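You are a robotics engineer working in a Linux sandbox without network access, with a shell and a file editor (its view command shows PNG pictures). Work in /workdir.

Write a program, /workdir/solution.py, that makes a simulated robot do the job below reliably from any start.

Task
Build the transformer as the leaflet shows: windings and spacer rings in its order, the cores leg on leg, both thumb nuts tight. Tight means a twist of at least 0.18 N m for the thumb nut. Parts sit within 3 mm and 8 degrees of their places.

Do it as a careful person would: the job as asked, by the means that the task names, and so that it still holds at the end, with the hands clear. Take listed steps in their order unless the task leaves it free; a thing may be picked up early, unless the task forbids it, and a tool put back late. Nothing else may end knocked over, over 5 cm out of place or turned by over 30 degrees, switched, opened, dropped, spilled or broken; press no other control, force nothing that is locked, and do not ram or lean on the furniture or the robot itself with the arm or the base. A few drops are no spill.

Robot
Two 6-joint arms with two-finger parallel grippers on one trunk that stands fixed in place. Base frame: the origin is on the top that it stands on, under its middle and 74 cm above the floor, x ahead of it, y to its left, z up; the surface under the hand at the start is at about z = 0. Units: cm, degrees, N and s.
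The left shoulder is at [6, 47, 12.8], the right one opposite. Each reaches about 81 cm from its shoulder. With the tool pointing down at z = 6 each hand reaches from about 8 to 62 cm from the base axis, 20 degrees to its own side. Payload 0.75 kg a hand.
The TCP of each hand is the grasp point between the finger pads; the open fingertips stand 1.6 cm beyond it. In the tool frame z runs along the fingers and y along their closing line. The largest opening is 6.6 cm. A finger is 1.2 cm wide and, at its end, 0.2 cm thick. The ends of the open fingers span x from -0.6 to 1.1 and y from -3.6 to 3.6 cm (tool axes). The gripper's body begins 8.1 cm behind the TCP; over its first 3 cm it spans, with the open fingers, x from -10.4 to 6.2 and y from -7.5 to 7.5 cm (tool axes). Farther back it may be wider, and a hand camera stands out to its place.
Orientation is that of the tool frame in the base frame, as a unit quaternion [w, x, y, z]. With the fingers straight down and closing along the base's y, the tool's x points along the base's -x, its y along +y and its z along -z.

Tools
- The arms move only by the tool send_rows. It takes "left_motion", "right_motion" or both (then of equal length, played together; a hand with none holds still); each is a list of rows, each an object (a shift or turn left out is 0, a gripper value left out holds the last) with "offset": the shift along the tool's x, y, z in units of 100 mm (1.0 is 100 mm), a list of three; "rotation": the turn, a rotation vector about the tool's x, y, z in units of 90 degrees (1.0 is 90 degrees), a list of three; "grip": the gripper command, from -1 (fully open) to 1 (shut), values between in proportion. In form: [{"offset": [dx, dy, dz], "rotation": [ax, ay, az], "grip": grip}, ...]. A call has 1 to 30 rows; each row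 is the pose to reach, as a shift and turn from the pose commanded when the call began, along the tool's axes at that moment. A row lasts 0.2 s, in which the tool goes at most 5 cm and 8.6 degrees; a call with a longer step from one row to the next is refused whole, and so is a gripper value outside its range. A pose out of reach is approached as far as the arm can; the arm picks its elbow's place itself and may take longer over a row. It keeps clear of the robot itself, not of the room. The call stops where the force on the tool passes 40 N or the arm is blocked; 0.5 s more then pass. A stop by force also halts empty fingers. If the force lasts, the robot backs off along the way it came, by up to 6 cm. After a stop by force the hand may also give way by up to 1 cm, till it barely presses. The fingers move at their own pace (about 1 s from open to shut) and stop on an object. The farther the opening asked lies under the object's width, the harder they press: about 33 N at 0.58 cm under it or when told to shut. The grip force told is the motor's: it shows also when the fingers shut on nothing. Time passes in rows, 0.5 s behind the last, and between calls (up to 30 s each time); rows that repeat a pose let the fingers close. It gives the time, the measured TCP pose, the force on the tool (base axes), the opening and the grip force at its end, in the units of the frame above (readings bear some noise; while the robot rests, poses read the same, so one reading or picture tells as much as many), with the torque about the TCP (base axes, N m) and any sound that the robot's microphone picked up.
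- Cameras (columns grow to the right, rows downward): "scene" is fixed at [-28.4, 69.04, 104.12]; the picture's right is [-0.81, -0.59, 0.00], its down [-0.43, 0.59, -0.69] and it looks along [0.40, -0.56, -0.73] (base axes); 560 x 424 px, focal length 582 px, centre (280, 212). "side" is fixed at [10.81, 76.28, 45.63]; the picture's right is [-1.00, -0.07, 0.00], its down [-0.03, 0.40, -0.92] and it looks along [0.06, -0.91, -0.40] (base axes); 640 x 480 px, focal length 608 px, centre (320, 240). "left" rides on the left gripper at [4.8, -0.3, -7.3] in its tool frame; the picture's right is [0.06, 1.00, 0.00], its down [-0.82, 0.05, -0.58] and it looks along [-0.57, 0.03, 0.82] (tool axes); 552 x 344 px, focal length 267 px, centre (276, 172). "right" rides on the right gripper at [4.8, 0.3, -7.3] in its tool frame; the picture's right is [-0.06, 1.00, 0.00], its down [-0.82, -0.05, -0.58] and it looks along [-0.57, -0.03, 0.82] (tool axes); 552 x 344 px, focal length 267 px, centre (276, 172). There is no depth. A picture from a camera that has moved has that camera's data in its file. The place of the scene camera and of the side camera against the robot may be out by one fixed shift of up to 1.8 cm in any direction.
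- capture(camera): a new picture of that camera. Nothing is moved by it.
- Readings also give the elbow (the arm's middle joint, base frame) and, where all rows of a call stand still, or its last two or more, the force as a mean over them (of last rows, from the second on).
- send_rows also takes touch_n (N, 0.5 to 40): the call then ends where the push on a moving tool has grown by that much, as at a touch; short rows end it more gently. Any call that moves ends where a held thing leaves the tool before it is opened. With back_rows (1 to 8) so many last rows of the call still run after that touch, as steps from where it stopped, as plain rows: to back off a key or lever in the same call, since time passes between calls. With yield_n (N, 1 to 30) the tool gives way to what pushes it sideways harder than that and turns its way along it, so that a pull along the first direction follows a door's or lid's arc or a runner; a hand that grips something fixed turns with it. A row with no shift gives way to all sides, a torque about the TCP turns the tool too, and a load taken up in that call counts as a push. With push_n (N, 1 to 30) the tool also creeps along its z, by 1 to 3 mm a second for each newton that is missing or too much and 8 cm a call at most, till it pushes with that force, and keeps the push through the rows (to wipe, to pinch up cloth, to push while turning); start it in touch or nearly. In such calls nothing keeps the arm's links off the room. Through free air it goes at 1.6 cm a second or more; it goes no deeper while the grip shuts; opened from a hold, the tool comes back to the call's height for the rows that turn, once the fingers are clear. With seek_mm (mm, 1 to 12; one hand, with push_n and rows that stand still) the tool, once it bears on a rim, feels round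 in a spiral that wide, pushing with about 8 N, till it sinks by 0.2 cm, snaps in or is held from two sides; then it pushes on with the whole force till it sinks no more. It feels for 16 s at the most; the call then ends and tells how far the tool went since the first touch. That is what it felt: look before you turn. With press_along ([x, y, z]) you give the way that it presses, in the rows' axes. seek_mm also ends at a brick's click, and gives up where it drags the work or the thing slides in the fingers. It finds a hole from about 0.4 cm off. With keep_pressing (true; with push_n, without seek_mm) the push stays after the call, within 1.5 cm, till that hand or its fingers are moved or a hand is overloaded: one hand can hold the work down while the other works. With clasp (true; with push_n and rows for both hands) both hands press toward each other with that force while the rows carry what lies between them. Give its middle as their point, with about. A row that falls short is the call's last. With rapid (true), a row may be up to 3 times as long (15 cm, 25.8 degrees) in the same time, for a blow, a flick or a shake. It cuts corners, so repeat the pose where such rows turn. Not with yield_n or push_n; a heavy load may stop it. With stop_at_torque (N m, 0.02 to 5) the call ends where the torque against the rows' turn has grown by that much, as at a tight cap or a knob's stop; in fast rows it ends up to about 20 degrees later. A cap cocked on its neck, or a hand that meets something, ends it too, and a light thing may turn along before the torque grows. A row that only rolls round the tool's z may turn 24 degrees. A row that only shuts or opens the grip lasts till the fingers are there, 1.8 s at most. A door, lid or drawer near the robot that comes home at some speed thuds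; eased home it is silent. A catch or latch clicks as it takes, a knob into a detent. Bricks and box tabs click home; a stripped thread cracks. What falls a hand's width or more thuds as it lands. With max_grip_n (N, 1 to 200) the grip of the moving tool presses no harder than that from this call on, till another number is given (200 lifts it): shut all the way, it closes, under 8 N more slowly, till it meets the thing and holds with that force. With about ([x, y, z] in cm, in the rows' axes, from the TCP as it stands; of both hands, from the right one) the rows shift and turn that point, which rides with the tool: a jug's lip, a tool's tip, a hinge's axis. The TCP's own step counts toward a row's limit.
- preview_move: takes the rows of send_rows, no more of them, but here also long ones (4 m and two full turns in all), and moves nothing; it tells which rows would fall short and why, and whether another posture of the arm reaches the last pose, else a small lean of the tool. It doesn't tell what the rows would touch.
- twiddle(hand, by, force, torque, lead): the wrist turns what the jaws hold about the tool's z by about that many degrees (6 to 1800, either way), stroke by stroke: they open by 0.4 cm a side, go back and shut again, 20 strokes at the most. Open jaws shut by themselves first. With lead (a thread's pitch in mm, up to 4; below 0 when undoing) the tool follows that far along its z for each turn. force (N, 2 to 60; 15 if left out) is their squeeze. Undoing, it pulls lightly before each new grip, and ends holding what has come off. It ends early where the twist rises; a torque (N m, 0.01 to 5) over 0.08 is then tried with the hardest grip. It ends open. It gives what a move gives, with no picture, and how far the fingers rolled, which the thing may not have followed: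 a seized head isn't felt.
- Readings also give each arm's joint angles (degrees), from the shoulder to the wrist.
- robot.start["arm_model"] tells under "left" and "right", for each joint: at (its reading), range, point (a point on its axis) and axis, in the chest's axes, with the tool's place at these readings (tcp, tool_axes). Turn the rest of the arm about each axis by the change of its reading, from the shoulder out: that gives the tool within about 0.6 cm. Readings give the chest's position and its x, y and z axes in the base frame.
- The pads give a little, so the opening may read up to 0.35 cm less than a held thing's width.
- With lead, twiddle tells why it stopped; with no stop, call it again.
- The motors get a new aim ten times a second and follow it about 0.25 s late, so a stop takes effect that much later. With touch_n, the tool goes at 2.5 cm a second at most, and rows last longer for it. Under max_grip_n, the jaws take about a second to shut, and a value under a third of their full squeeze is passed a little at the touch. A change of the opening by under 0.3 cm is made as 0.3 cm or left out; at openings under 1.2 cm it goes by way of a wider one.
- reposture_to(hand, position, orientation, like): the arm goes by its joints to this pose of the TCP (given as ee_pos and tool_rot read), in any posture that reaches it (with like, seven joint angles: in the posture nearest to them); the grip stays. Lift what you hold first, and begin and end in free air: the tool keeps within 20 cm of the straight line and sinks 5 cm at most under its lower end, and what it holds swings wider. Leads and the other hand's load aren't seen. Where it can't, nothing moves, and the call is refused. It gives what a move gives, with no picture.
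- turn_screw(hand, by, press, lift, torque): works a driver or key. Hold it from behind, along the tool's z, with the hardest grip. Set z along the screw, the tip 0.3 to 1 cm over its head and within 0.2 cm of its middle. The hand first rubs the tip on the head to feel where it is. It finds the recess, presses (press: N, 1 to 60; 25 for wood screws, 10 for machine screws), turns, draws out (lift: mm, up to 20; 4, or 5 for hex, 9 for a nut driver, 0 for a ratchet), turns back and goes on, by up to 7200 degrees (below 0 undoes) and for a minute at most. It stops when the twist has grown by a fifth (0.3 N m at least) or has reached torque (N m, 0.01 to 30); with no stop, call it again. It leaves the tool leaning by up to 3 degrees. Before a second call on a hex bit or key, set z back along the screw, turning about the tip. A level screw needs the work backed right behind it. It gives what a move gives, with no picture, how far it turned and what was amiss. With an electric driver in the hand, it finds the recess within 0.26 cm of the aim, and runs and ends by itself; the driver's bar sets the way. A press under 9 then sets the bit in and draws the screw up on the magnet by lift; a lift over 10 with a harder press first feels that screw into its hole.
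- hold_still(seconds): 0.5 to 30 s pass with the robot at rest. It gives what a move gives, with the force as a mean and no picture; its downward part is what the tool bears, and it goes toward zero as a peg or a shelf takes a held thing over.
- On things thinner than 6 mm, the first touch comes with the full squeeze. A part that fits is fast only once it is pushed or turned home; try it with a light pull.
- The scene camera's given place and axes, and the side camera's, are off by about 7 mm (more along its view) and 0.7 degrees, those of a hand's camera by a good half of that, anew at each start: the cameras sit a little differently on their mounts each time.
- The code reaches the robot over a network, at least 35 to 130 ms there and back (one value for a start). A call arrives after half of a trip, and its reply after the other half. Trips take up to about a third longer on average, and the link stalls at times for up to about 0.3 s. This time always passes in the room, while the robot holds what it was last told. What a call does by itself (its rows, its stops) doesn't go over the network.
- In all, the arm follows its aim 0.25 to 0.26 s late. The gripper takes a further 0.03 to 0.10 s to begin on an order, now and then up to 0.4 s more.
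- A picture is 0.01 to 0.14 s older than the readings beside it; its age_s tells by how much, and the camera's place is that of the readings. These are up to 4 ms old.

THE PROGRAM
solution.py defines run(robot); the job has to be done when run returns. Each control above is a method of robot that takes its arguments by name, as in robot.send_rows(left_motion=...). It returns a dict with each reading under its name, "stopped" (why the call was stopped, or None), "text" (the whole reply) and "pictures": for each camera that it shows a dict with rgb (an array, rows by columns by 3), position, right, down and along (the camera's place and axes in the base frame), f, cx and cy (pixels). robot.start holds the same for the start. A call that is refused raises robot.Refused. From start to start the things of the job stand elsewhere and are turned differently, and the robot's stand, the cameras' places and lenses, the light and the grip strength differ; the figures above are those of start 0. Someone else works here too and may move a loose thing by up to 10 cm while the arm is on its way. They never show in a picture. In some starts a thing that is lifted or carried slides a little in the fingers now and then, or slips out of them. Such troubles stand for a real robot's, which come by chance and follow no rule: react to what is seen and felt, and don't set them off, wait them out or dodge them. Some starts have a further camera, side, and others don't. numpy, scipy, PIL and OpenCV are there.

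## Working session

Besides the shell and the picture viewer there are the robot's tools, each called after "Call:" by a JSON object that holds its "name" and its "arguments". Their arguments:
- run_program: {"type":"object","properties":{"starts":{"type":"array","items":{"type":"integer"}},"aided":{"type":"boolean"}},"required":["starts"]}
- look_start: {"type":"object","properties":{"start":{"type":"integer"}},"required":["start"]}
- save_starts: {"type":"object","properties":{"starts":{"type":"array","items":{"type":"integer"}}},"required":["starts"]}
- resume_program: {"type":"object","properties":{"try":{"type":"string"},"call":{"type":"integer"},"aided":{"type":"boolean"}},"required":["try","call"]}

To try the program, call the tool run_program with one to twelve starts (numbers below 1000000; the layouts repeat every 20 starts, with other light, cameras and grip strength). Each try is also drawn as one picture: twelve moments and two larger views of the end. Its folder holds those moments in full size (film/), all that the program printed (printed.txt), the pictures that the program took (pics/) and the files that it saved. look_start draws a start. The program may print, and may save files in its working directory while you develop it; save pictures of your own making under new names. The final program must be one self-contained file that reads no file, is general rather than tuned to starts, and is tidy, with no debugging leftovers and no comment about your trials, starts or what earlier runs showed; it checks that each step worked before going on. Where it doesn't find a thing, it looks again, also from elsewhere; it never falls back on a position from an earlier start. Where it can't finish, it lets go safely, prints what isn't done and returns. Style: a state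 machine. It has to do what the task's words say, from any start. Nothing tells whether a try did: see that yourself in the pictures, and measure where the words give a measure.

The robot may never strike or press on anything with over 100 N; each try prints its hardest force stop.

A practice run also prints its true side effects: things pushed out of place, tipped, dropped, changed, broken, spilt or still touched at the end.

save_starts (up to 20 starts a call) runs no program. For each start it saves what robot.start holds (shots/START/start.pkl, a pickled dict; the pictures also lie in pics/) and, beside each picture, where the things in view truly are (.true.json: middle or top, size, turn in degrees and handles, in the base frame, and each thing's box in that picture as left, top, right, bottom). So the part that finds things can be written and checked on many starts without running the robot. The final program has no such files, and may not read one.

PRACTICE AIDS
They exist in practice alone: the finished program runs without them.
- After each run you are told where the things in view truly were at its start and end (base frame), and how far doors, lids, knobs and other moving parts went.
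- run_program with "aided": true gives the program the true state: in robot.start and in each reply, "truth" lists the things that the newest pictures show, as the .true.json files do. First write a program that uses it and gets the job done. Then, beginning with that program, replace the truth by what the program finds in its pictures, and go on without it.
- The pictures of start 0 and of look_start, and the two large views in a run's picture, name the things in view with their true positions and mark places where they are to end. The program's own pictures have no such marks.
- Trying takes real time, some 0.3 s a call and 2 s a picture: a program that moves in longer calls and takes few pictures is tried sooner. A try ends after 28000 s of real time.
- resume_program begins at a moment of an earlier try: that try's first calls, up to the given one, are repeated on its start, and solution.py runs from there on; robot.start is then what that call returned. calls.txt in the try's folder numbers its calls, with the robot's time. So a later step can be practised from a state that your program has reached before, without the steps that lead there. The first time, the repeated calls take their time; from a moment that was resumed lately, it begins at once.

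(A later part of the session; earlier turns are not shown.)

View /tmp/a.png

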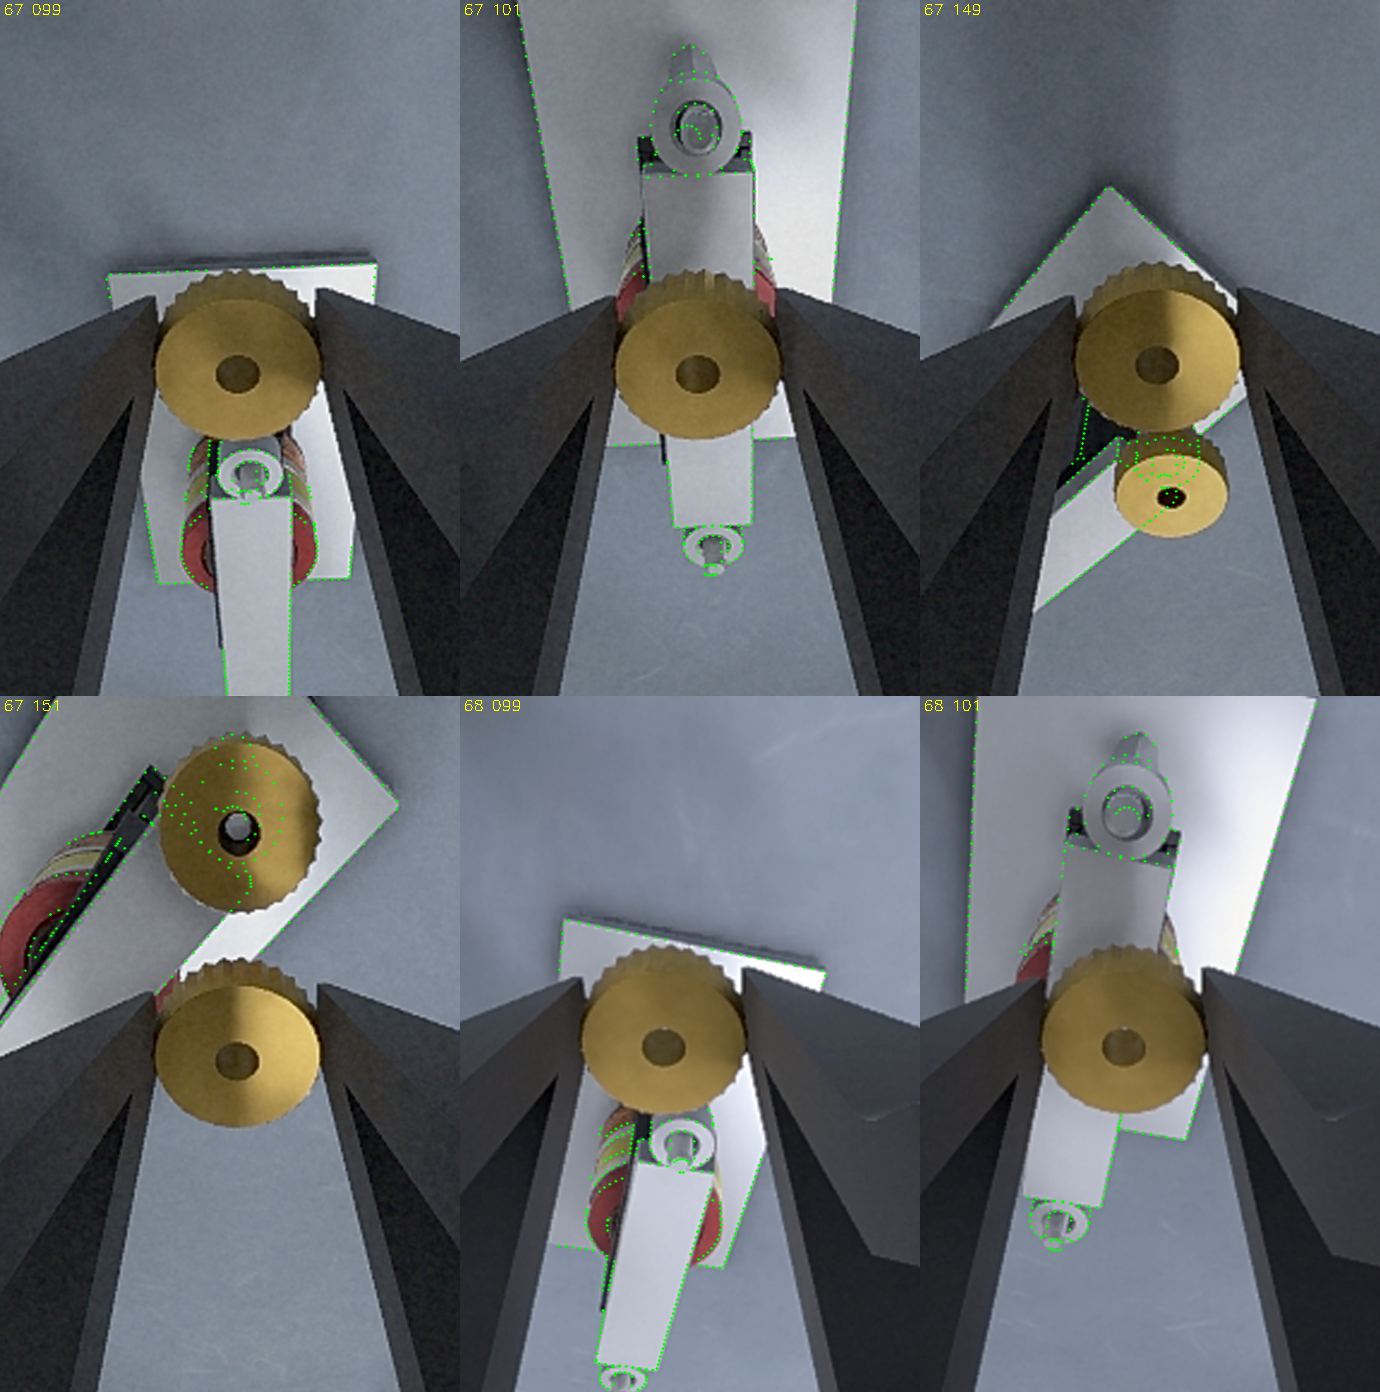

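```bash
cd /workdir && f(){ grep -v "^   s " runs/028_start$1/log.txt | grep -v "^\[" | grep -B$3 -A$4 -m1 "$2" | cut -c1-${5:-130} | sed 's/  */ /g'; echo; }; echo 63; f 63 "not on its stud" 7 8; echo 69; f 69 "not on its stud" 5 6;  echo 72; f 72 "askew" 6 0; echo 79; f 79 askew 5 0; echo 68; f 68 "stopped on its way" 5 3 200; echo 62; grep -v "^   s " runs/028_start62/log.txt | awk '/PLAN clamp/{f++} f==1' | grep -E "PLAN|both|dipped|settled" | cut -c1-100 | sed 's/  */ /g' | head -30
```

```text
63
 dipped 6.7
 held 0.98 43 [-0.12 -0.01 0.02 -0.15 -0.26 0. ]
 base 0.92 165 [-0.07 -0.13 0.04 -0.3 0.07 -0.36]
 drift [-0.07 -0.05 0. ]
 both [-0.16 -0.11 -0.13] 1.2
 nut in? [ 0.19 -0.02 0.13] -0.01
 nut 0.99 [-0.29 0.96 0.69] [ 0.11 1.02 -0.02] -0.27 1.1
TROUBLE the thumb nut is not on its stud
 base 0.71 343 [-0.05 0.54 -0. -0.19 -0.18 -4.8 ]
 base 0.83 348 [-0.02 0.6 0.14 0.52 0.56 -4.86]
 base 0.80 345 [-0.04 0.61 -0.07 0.18 0.01 -4.61]
 lies 0.66 [ 28.07 -14.57 9.32] tilt 3 low 8.64 False
 nut 0.99 [0.01 0.02 0.68] [-0.03 0.03 -0.02] 2.01 0.8
 turned 324 False 0.03 2.51
 nut 0.96 [ 0.03 -0.02 0.61] [ 0.04 0.02 -0.07] 0.53 0.5
 turned 324 False 0.02 2.43

69
 base 0.94 216 [ 0.01 0.02 0.04 0.27 -0.15 -0.16]
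 drift [ 0.01 -0. 0.01]
 both [ 0.1 0.04 -0.02] 0.8
 nut in? [ 0.1 -0.04 0.02] -0.22
 nut 0.99 [ 0.89 -0.24 0.72] [-0.65 -0.74 -0.1 ] 0.09 0.2
TROUBLE the thumb nut is not on its stud
 base 0.92 349 [-0.41 -0.44 0.03 0.32 -0.24 -3.59]
 base 0.68 373 [-0.45 -0.29 0.07 0.07 0.55 -1.26]
 base 0.91 407 [-0.5 -0.47 0.08 0.36 -0.19 -3.52]
 lies 0.97 [26.97 7.99 9.38] tilt 1 low 8.72 False
 nut 0.97 [ 0.09 -0.07 0.73] [-0.12 -0.06 -0.02] 1.72 0.6
 turned 325 False 0.08 2.51

72
 drift [-0.01 -0.01 0.11]
 both [-0.08 -0.12 0.22] 1.3
 settled True [ 0.01 -0.01 0. -0.44 0.27 -0.04] hover 0.40
 dip more 0.48470980137512854 3.4
 dipped 4.5
 held 0.95 41 [-0.06 0. 0.03 0.17 4.66 0. ]
TROUBLE the thumb nut hangs askew in the fingers

79
 both [-0.03 -0.09 0.47] 1.2
 settled True [ 0.02 -0.01 -0. -0.36 -0.25 -0.22] hover 0.52
 dip more 0.2331331272080952 1.2
 dipped 2.5
 held 0.98 48 [-0.09 -0. 0.05 -0.77 -5.69 -0.06]
TROUBLE the thumb nut hangs askew in the fingers

68
 base 0.91 100 [ 0.01 -0.1 0.08 -0.42 -0.7 0.36]
 drift [-0.28 -0.06 0.32]
 both [-0.19 -0.09 0.18] 0.2
 nut in? [ 0.2 -0.04 -0.18] -0.22
 ! right stopped in row 5 (right hand): the held thing left the tool; the commanded pose is now the measured one []
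TROUBLE the right arm was stopped on its way
 heap [36.8 -1.8 6.5] 0.96
 base 0.76 114 [-0.01 -0.17 0.14 -0.56 -0.08 -1.72]
 base 0.79 117 [-0.05 -0.2 0.04 -0.41 -0.07 -1.74]

62
PLAN clamp bar left cost 1.0 pitch 0 tilt 0 True 4.2 [12.51 -1.94 0.45] [23.33 -2.63 7.08] 0
 both [0.05 0.14 0.38] 0.7
 settled True [-0.02 0.01 0.03 0.56 0.07 0.23] hover 0.36
 dipped 2.3
 both [ 0.09 -0.05 0.15] 0.4
 both [-0.14 -0.15 0.92] 1.5
 settled True [ 0.02 -0.04 -0.02 0.17 -0.29 -0.19] hover 0.79
 dipped 5.4
 both [0.02 0.04 0.21] 0.5
 both [-0.07 0.04 0.49] 0.6
 settled True [-0.02 -0.02 -0.01 0.08 0.38 0.19] hover 0.51
 dipped 4.6
 both [-0.09 -0.03 0.23] 0.5
 both [0.05 0.02 0.78] 0.8
 settled True [ 0.03 -0.05 0.01 -0.64 0.43 0.3 ] hover 1.00
 dipped 6.6
 both [-0. -0.07 0.23] 0.6
 both [-0.15 -0.13 0.47] 0.6
 settled True [-0.01 0.03 0.02 -0.23 -0.46 0.11] hover 0.58
 dipped 4.4
 both [-0.09 0.1 0.2 ] 0.7
 both [-0.1 0.11 0.62] 0.6
 settled True [-0.03 0.02 -0.02 -0.06 0.26 0.06] hover 0.62
 dipped 5.5
 both [-0.12 -0.1 0.23] 0.4
 both [-0.13 -0.06 0.4 ] 0.3
 settled True [ 0.02 0.02 -0.04 -0.63 -0.28 -0.2 ] hover 0.47
 dipped 5.4
 both [0.04 0.05 0.24] 0.1
```

```bash
cd /workdir && wc -l src/*.py solution.py
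```

```text
   120 src/a_geom.py
   284 src/b_arm.py
   198 src/c_shapes.py
   245 src/d_eye.py
    58 src/e_calib.py
   146 src/f_find.py
   173 src/g_bench.py
   118 src/g_lost.py
   322 src/h_plan.py
   702 src/i_job.py
    76 src/z_dev.py
  2440 solution.py
  4882 total
```

```bash
cd /workdir && cat src/i_job.py | sed -n 1,420p
```

```text
# ---------------------------------------------------------------- the job

GRIP_FORCE, HARDEST = 24, 200
SURVEY = ((30, 52), (28, 44), (26, 36), (24, 28), (22, 20), (21, 12), (20, 4))
LANES = ((15, -24), (22, -16), (8, -30))
ALL_ROUND = ((-130, 8, 0, 0), (-65, -4, 0, 0), (0, 16, 0, 0), (65, -4, 0, 0), (130, 8, 0, 0))
SWEEP = ((0, 4, 0, 0), (0, 8, -4, -9), (0, 0, 4, 9))
CLOSE_UP = ((0, 8, 0, 0), (-40, -4, 8, 0), (40, -4, -8, 0))
LEEWAY = 4.0
TIGHT, AMPLE, ROLL_FRICTION = 0.18, 0.28, 0.04
FREE_RUN = 4.6 * 360 * DEG


class Job:
    """The state machine. Each state does one step, checks it and returns the state that comes next.

    A state that finds its step undone raises Trouble; recover then takes over.
    """

    def __init__(self, robot):
        self.arms = [Arm(robot, 'left'), Arm(robot, 'right')]
        self.calibration = Calibration(self.arms)
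        self.views, self.things, self.built, self.decoys, self.slack = [], [], [], [], []
        self.bench = self.base = self.seen_base = self.thing = self.seen_thing = self.plan = self.held = None
        self.base_lost = self.released = self.snug = self.freeing = False
        self.overviews = self.troubles = self.tries = 0
        self.leeway, self.rolled, self.rim, self.twists = LEEWAY, 0.0, 0.0, []

    # ------------------------------------------------------------ what all states share

    @property
    def arm(self):
        return self.plan.grip.arm

    @property
    def shape(self):
        return LEAFLET_ORDER[len(self.built)]

    @property
    def foot(self):
        return self.held[:3, 3]

    @property
    def holding(self):
        return self.held is not None and self.arm.width > self.plan.grip.width - 0.6

    @property
    def seat(self):
        """Where the next part belongs, in the base's frame: around the part that guides it."""
        seat = seats()[len(self.built)]
        if 0 < len(self.built) < LEAFLET_ORDER.index(BAR):
            guide = self.built[min(1, len(self.built) - 1)][1]
            seat = pose(self.built[0][1][:3, :3], (*guide[:2, 3], seat[2, 3]))
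        return seat

    def scene(self, without):
        """All known shapes with their poses, but for one thing."""
        return ([(BASE, self.base)] + [(shape, self.base @ at) for shape, at in self.built]
                + [(thing.shape, thing.place) for thing in self.things if thing is not without])

    def map_without(self, thing):
        self.bench.raise_map(self.base, self.scene(thing), [arm.chain.shoulder for arm in self.arms])

    def travel(self, arm, goal):
        """Takes a hand to goal by a clear way, after the other one has made room. A part is carried low and slowly."""
        for other in self.arms:
            if other is not arm and apart(other.tool, parking(other)) > 3:
                other.move(*way(self.bench, other, parking(other), hand_points(6.6), HIGH)[::2], parking(other), step=4)
        points = hand_points(round(arm.width))
        if self.held is None:
            path = way(self.bench, arm, goal, points, HIGH)
            arm.move(path[0], *path[:-1:2], path[-1], path[-1], goal, step=4)
        else:
            path = way(self.bench, arm, goal, np.vstack([points, apply(self.held, body_points(self.thing.shape))]), LOW)
            arm.move(path[0], *path, path[-1], goal, step=2.4)

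    def rise(self, z=12.5):
        """Lifts the hand straight out of whatever it stands in."""
        arm = self.arm
        if arm.tool[2, 3] < z - 0.5:
            heights = sorted({min(arm.tool[2, 3] + 2, z), z})
            arm.move(*[leaned(arm, at_height(arm.tool, height)) for height in heights], step=1.2)

    def look(self):
        return self.arm.look().hide_fingers()

    def measure_held(self, view):
        """Finds how the part sits in the fingers; it may have slid, or swung about their closing line."""
        mount, shape = self.arm.mount, self.thing.shape
        starts = [inv(mount) @ pose(p=TIPS) @ pose(rot_y(swing * DEG)) @ pose(p=-TIPS) @ self.held
                  for swing in (0, -8, 8, -16, 16, -25, 25)]
        still, slid = [view.fit(shape, T, info(0.2, 0.05, 0.15, 0.8, 2, 2), reaches=(3.5, 2.5, 2))
                       for T in (starts[0], view.slide(shape, starts[:1], 16)[0])]
        swung = [view.fit(shape, T, info(0.3, 0.1, 0.3, 2, 5, 3), reaches=(4, 2.5, 2))
                 for T in view.slide(shape, starts[1:], 16)[:3]]
        fit = max(zip([still, slid, *swung], (0, 0.03, 0.09, 0.09, 0.09)), key=lambda option: option[0].support - option[1]
                  + view.match(shape, option[0].pose) - 0.3 * lean(inv(still.pose) @ option[0].pose))[0]
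        say(' held %.2f %.0f' % (fit.support, fit.amount), untwist(inv(self.held) @ mount @ fit.pose) / [1, 1, 1, DEG, DEG, DEG])  #DEV
        note('held', view, [(shape, fit.pose)])  #DEV
        if fit.support < 0.55:
            raise Trouble('the %s does not sit in the fingers' % shape.name)
        self.held = mount @ fit.pose
        swing = lean(self.plan.grip.hold @ self.held)
        if swing > (5 if shape is NUT else 14) * DEG and self.plan.direct:
            raise Trouble('the %s hangs askew in the fingers' % shape.name)

    def sight_base(self, view, guesses, reach, more=()):
        body = Assembly([(BASE, np.eye(4)), *self.built, *more])
        others = [] if self.held is None else [(self.thing.shape, inv(view.arm.mount) @ self.held)]
        sighting = sight_assembly(view, body, guesses, reach, others)
        say(' base %.2f %.0f' % (sighting.fit.support, sighting.fit.amount), untwist(inv(self.base) @ seen_at(sighting)) / [1, 1, 1, DEG, DEG, DEG])  #DEV
        note('base', view, [(body, sighting.fit.pose, others)])  #DEV
        return sighting

    def measure_base(self, view, reach, more=()):
        """Finds the base's pose as this arm sees it."""
        sighting = self.sight_base(view, [shifted(self.base, UP * z) for z in (0, -0.3, 0.3)], reach, more)
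        if sighting.score < 0.64:
            self.base_lost = True
            raise Trouble('the base is not where it was')
        self.seen_base = seen_at(sighting)
        self.base = levelled(self.seen_base)

    # ------------------------------------------------------------ looking round

    def overview(self):
        """Each hand in turn takes pictures along a lane high over the bench."""
        for arm in self.arms:
            arm.move(at_height(arm.tool, max(arm.tool[2, 3], 20)), parking(arm), step=4)
        found = []
        for arm, y in zip(self.arms, LANES[self.overviews % len(LANES)]):
            if arm.width < 6.3:
                arm.grip(6.6)
            views = []
            for x, target in SURVEY:
                arm.move(facing(np.array([x, y, 36.0]), (target, y, 0)), step=4)
                views.append(arm.look())
            arm.move(parking(arm), step=4)
            if arm.bench_colour is None:
                arm.finger_mount = find_mount(views)
                arm.bench_colour = bench_colour([view.hide_fingers() for view in views])
            found += [view.hide_fingers() for view in views]
        self.overviews += 1
        return found

    def survey(self):
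        self.views += self.overview()
        found = find_base(self.views)
        if not found:
            raise Trouble('the base is not to be seen')
        self.calibration = Calibration(self.arms)
        self.calibration.new_mark(levelled(seen_at(found[0])))
        for sighting in found:
            self.book_base(sighting)
        return self.calibrate

    def book_base(self, sighting):
        self.calibration.add(sighting, 0)
        self.calibration.solve(3, 1e4)
        self.base = self.calibration.marks[0]

    def calibrate(self):
        """Each hand looks at the base from all round, which gives away the arm's errors."""
        for arm in sorted(self.arms, key=lambda a: flat(a.chain.shoulder - self.base[:3, 3])):
            self.bench = Bench(self.views)
            self.map_without(None)
            for goal in outlooks(self.bench, arm, self.base[:3, 3] + UP, ALL_ROUND, 28):
                self.travel(arm, goal)
                found = find_base([arm.look().hide_fingers()])
                say('look', arm.side, goal[:3, 3], [round(s.score, 2) for s in found])  #DEV
                for sighting in found[:1]:
                    self.book_base(sighting)
        self.calibration.solve(4)
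        return self.stock

    def stock(self):
        self.bench = Bench(self.views)
        for group in take_stock(self.views, self.base, self.bench):
            thing = standing(group[0])
            mark = self.calibration.new_mark(thing.place)
            for sighting in group:
                if sighting.score > 0.75:
                    self.calibration.add(sighting, mark)
            self.things.append(thing)
        self.calibration.solve(4)
        self.base = self.calibration.marks[0]
        for thing, place in zip(self.things, self.calibration.marks[1:]):
            thing.place = pose(thing.place[:3, :3], place[:3, 3])
        self.bench = Bench(self.views)
        self.bench.account_for(self.base, self.things)
        self.views = []
        say('errors', [a.errors / np.r_[[DEG] * 10, 1, DEG, DEG] for a in self.arms], 'base', self.base[:2, 3], yaw_of(self.base) / DEG)  #DEV
        say([(t.shape.name, t.place[:3, 3].round(1).tolist()) for t in self.things])  #DEV
        return self.choose

    # ------------------------------------------------------------ picking

    def plan_for(self, thing):
        self.map_without(thing)
        return best_plan(self.bench, self.arms, thing, self.base @ self.seat)

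    def pair_nuts(self, nuts):
        """Of two nuts, the one for the first stud, such that both come to their studs most easily."""
        costs = np.zeros((2, 2))
        for (i, nut), (j, seat) in itertools.product(enumerate(nuts), enumerate(seats()[-2:])):
            self.map_without(nut)
            costs[i, j] = min(6, onward_cost(self.bench, self.arms, nut, self.base @ seat))
        return nuts[:1] if costs[0, 0] + costs[1, 1] <= costs[1, 0] + costs[0, 1] else nuts[1:]

    def choose(self):
        """Decides which thing comes next, which hand takes it and how."""
        if len(self.built) == len(LEAFLET_ORDER):
            return self.finish
        if self.base_lost:
            return self.seek_base
        if not self.built and self.leeway > 1 and not reach_studs(self.arms, self.base, 30):
            return self.slide_base
        for thing in self.things:
            thing.take_as(self.shape)
        things = [thing for thing in self.things if thing.shape is self.shape]
        if not things:
            self.thing = None
            return self.search_all
        least = min(quarters(thing.shape, thing.place) for thing in things)
        things = [thing for thing in things if quarters(thing.shape, thing.place) == least]
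        if self.shape is NUT and len(things) == 2 and not self.troubles:
            things = self.pair_nuts(things)
        plan, self.thing = min([(self.plan_for(thing), thing) for thing in things], key=lambda option: option[0].cost)
        if plan is NO_PLAN:
            raise Trouble('no hand can get at the %s' % self.shape.name)
        self.plan, self.released, self.freeing, self.tries, self.views = plan, False, False, 0, []
        say('PLAN', self.shape.name, self.arm.side, 'cost %.1f pitch %.0f tilt %.0f' % (plan.cost, pitch_of(plan.grip.hold) / DEG, tilt_of(self.thing.place) / DEG), plan.direct, plan.grip.opening, self.thing.middle, plan.landing[:3, 3], '%.0f' % (tilt_of(plan.landing) / DEG))  #DEV
        return self.approach

    def slide_base(self):
        """Draws the base a little nearer, so that an upright hand can work on both its studs."""
        self.map_without(None)
        plan, leeway, self.leeway = slide_plan(self.bench, self.arms, self.base, self.leeway), self.leeway, 0
        if plan is NO_PLAN:
            return self.choose
        self.plan, arm, before, hold = plan, plan.grip.arm, self.base, plan.grip.turn @ plan.grip.hold
        self.travel(arm, leaned(arm, shifted(self.base @ hold, UP * HIGH)))
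        self.measure_base(self.look(), 25)
        goal = self.seen_base @ hold
        arm.move(shifted(goal, UP * 6), shifted(goal, UP * 0.5), step=1.0, grip=grip_for(plan.grip.opening))
        arm.settle(goal, TIPS, side=0.1, height=0.08, tilt=1.0, yaw=1.0, tries=6)
        arm.grip(0, GRIP_FORCE)
        start = arm.tool
        if abs(arm.width - plan.grip.width) < 0.4:
            arm.move(shifted(start, (plan.landing[:3, 3] - before[:3, 3]) * (1, 1, 0)), step=0.4, learn=False)
        self.base = levelled(arm.tool @ inv(start) @ self.base)
        say(' slid', arm.width, self.base[:3, 3] - before[:3, 3])  #DEV
        arm.grip(plan.grip.opening)
        self.rise()
        self.measure_base(self.look(), 25)
        self.leeway = leeway - apart(self.base, before) - 0.5
        self.bench.account_for(self.base, [])
        return self.choose

    def approach(self):
        """Goes to the part and takes a close look at where and how it lies."""
        thing, shape = self.thing, self.thing.shape
        self.map_without(None)
        self.travel(self.arm, backed(thing.place @ self.plan.grip.turn @ self.plan.grip.hold, LOOK_BACK))
        if self.arm.width < 6.3:
            self.arm.grip(6.6)
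        view = self.look()
        sighting = sight_part(view, shape, thing.place, 8 if shape is BAR else 25, 1.5, view.among(around(thing.middle, shape, self.scene(thing))))
        seen = seen_at(sighting)
        say(' close %.2f %.2f' % (sighting.score, sighting.fit.support), untwist(inv(thing.place) @ seen) / [1, 1, 1, DEG, DEG, DEG])  #DEV
        note('close', view, [(sighting.shape, sighting.fit.pose)])  #DEV
        if thing.inspected and (sighting.fit.support < 0.55 or sighting.score < 0.25):
            raise Trouble('the %s is not where it was' % shape.name)
        if not thing.inspected and (sighting.fit.support < 0.78 or sighting.score < 0.35):
            return self.inspect
        turn = 0.0 if shape.is_round and lean(thing.place) < 0.1 else rotvec(seen[:3, :3] @ thing.place[:3, :3].T)[2]
        middle, level = apply(seen, shape.middle), thing.middle[2]
        thing.place, self.seen_thing = [
            shifted(turned(thing.place, rot_z(turn), shape.middle), along_sight(view, middle, z) - thing.middle)
            for z in (level, np.clip(middle[2], level - 0.45, level + 0.45))]
        return self.pick

    def pick(self):
        """Closes the fingers on the part and lifts it a little. For a thin part their tips first feel for the bench."""
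        arm, thing, grip = self.arm, self.thing, self.plan.grip
        goal = self.seen_thing @ grip.turn @ grip.hold
        arm.move(backed(goal, 4), backed(goal, 0.4), step=1.0, grip=grip_for(grip.opening))
        arm.settle(goal, TIPS, side=0.08, height=0.08, tilt=1.0, yaw=0.8, tries=6)
        if thing.middle[2] < 0.3:
            arm.dip(TIPS, self.seen_thing[2, 3] - 0.15)
        arm.grip(0, GRIP_FORCE)
        say(' pick', arm.miss(goal, TIPS)[:3], 'width', arm.width, 'force', arm.reply[arm.side + '_finger_force'], arm.push)  #DEV
        if not -0.5 < arm.width - grip.width < 0.15:
            raise Trouble('the fingers missed the %s' % thing.shape.name)
        self.held = inv(arm.tool) @ self.seen_thing @ grip.turn
        self.held[1, 3] -= apply(self.held, thing.shape.middle)[1]
        self.map_without(thing)
        arm.move(leaned(arm, shifted(arm.tool, UP * LOW)), step=1.0)
        self.measure_held(self.look())
        return self.carry if self.plan.direct else self.put_down

    def put_down(self):
        """Sets the part down where the plan says, to be taken anew."""
        arm, shape, plan = self.arm, self.thing.shape, self.plan
        goal = plan.landing @ inv(self.held)
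        if reach_cost(self.bench, arm, shifted(goal, UP * 0.4), plan.grip.opening) == math.inf:
            goal = plan.landing @ plan.grip.hold
        goal = shifted(goal, UP * max(shape.lowest(plan.landing) + 0.08 - shape.lowest(goal @ self.held), 0.1 - tip_height(goal)))
        self.travel(arm, leaned(arm, shifted(goal, UP * 2)))
        arm.move(shifted(goal, UP * 0.3), step=0.5)
        arm.dip(TIPS, apply(goal, TIPS)[2])
        place = arm.tool @ self.held
        say(' put', place[:3, 3], '%.0f %.2f' % (tilt_of(place) / DEG, shape.lowest(place)), arm.push)  #DEV
        self.update(Thing(shape, shifted(place, -UP * shape.lowest(place))))
        self.held = None
        arm.grip(plan.grip.opening)
        arm.move(leaned(arm, backed(arm.tool, LOOK_BACK)), step=1.5)
        return self.choose if tilt_of(place) < 6 * DEG else self.inspect

    def update(self, thing):
        """Books what is now known of the part that is being worked on."""
        self.things = [other for other in self.things if other is not self.thing] + [thing]
        self.thing = thing

    # ------------------------------------------------------------ placing

    def tool_over(self, z):
        """The tool pose that holds the part upright over its seat, with its foot at height z."""
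        seat = self.seen_base @ at_height(self.seat, z)
        turn = yaw_of(inv(seat) @ self.plan.landing)
        turn = turn if self.shape.is_round else turn - wrap(turn, math.pi)
        return seat @ pose(rot_z(turn)) @ inv(pose(DOWN, self.foot) if self.shape is NUT else self.held)

    def measure_both(self):
        """The held part against the mouth of its way in, from one picture."""
        view, sighted = self.look(), self.seen_base
        self.measure_held(view)
        self.measure_base(view, 8)
        say(' drift', apply(inv(sighted) @ self.seen_base, self.seat[:3, 3]) - self.seat[:3, 3])  #DEV
        if self.shape is NUT and apart(sighted @ self.seat, self.seen_base @ self.seat) < 0.4:
            self.seen_base = sighted
        off = inv(self.seen_base @ at_height(self.seat, HOLDS[self.shape].entry)) @ self.arm.tool @ self.held
        say(' both', off[:3, 3], '%.1f' % (lean(off) / DEG))  #DEV
        return off

    def carry(self):
        arm, self.seen_base = self.arm, self.base
        hover = HOLDS[self.shape].entry + 1.8
        self.travel(arm, leaned(arm, self.tool_over(hover)))
        view = self.look()
        self.measure_held(view)
        self.measure_base(view, 18)
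        if self.shape is NUT:
            return self.sight_stud
        arm.move(leaned(arm, self.tool_over(hover)), step=1.2)
        return self.aim

    def sight_stud(self):
        """From above, the nut hides its stud. So the stud is sighted from two sides, and is where the sights cross."""
        arm, top, crossings = self.arm, self.seat[:3, 3] * (1, 1, 0) + UP * STUD_TOP, []
        for aside in (4.8, -2.7):
            arm.move(leaned(arm, self.tool_over(STUD_TOP + 1.5) @ pose(p=(aside, 0, 0))), step=1.2)
            view = self.look()
            self.measure_base(view, 18)
            body, T = Assembly([(BASE, np.eye(4)), *self.built]), inv(view.camera) @ self.seen_base
            edges = view.edges(body, T, [(NUT, inv(arm.mount) @ self.held)])
            close = np.linalg.norm(edges.points - top, axis=1) < 2.2
            if close.sum() > 8:
                fit = view.pull(T, T, info(0.05, 0.05, 0.05, 0.01, 0.01, 0.01), Edges(*[a[close] for a in edges]), 2.5)
                say(' stud %.2f %.0f' % (fit.support, fit.amount), untwist(inv(T) @ fit.pose)[:3])  #DEV
                T = fit.pose
            note('stud', view, [(body, T, [(NUT, inv(arm.mount) @ self.held)])])  #DEV
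            ray = view.camera[:3, :3] @ apply(T, top) / np.linalg.norm(apply(T, top))
            crossings.append((1.02 * np.eye(3) - np.outer(ray, ray), apply(view.camera @ T, top)))
        stud = np.linalg.solve(sum(W for W, _ in crossings), sum(W @ point for W, point in crossings))
        say(' crossed', [(arm.tool[:3, :3].T @ (point - stud)).round(2) for _, point in crossings], stud)  #DEV
        self.seen_base = shifted(self.seen_base, stud - apply(self.seen_base, top))
        arm.move(leaned(arm, self.tool_over(STUD_TOP + 1.8)), step=1.2)
        return self.aim

    def aim(self):
        """Hovers over the way in and lines the part up, so that a swing of the shoulder will take it in."""
        arm, entry = self.arm, HOLDS[self.shape].entry
        q, level = arm.joints_for(self.tool_over(entry)), apply(self.tool_over(entry), self.foot)[2]
        if not arm.play([arm.swung(q, self.foot, level + rise) for rise in (1.5, 1.5, 1.1, 0.8, 0.6)]):
            raise Trouble('the %s met something over the base' % self.shape.name)
        self.measure_both()
        angle = 2.4 * self.tries
        goal = shifted(self.tool_over(entry), 0.045 * math.sqrt(self.tries) * np.array([math.cos(angle), math.sin(angle), 0]))
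        ok = arm.settle(goal, self.foot, side=0.035, height=0.1, tilt=1.0, yaw=0.4 if self.shape is BAR else 1.0, tries=10, swing=True)
        say(' settled', ok, arm.miss(goal, self.foot, arm.swung(arm.q, self.foot, level)) / [1, 1, 1, DEG, DEG, DEG], 'hover %.2f' % -arm.miss(goal, self.foot)[2])  #DEV
        return self.enter

    def enter(self):
        """Dips the part a little into its way, and looks whether it went in or met a rim."""
        arm = self.arm
        arm.dip(self.foot, apply(self.tool_over(HOLDS[self.shape].entry), self.foot)[2] - (0.22 if self.shape is NUT else 0.32))
        say(' dipped', arm.push)  #DEV
        off = self.measure_both()
        if self.shape is not NUT:
            return self.lower if off[2, 3] < -0.17 and lean(off) < 5 * DEG else self.draw_back
        height = apply(arm.tool, self.foot)[2]
        self.rim = max(self.rim, height) if self.tries else height
        say(' nut in?', arm.tool[:3, :3].T @ self.seen_base[:3, :3] @ off[:3, 3], '%.2f' % (height - self.rim))  #DEV
        sunk = off[2, 3] < -0.08 or height < self.rim - 0.14 and off[2, 3] < 0.05
        return self.start_nut if sunk and flat(off[:3, 3]) < 0.2 else self.draw_back

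    def lift(self):
        """Takes the held part straight up by the shoulder alone, so that it drags nothing along."""
        arm = self.arm
        height = apply(arm.tool, self.foot)[2]
        if not arm.play([arm.swung(arm.q, self.foot, height + rise) for rise in (0.4, 0.8, 1.2, 1.7)], learn=False):
            raise Trouble('the %s is caught' % self.shape.name)

    def draw_back(self):
        self.tries += 1
        if self.tries > 6:
            raise Trouble('the %s does not go in' % self.shape.name)
```

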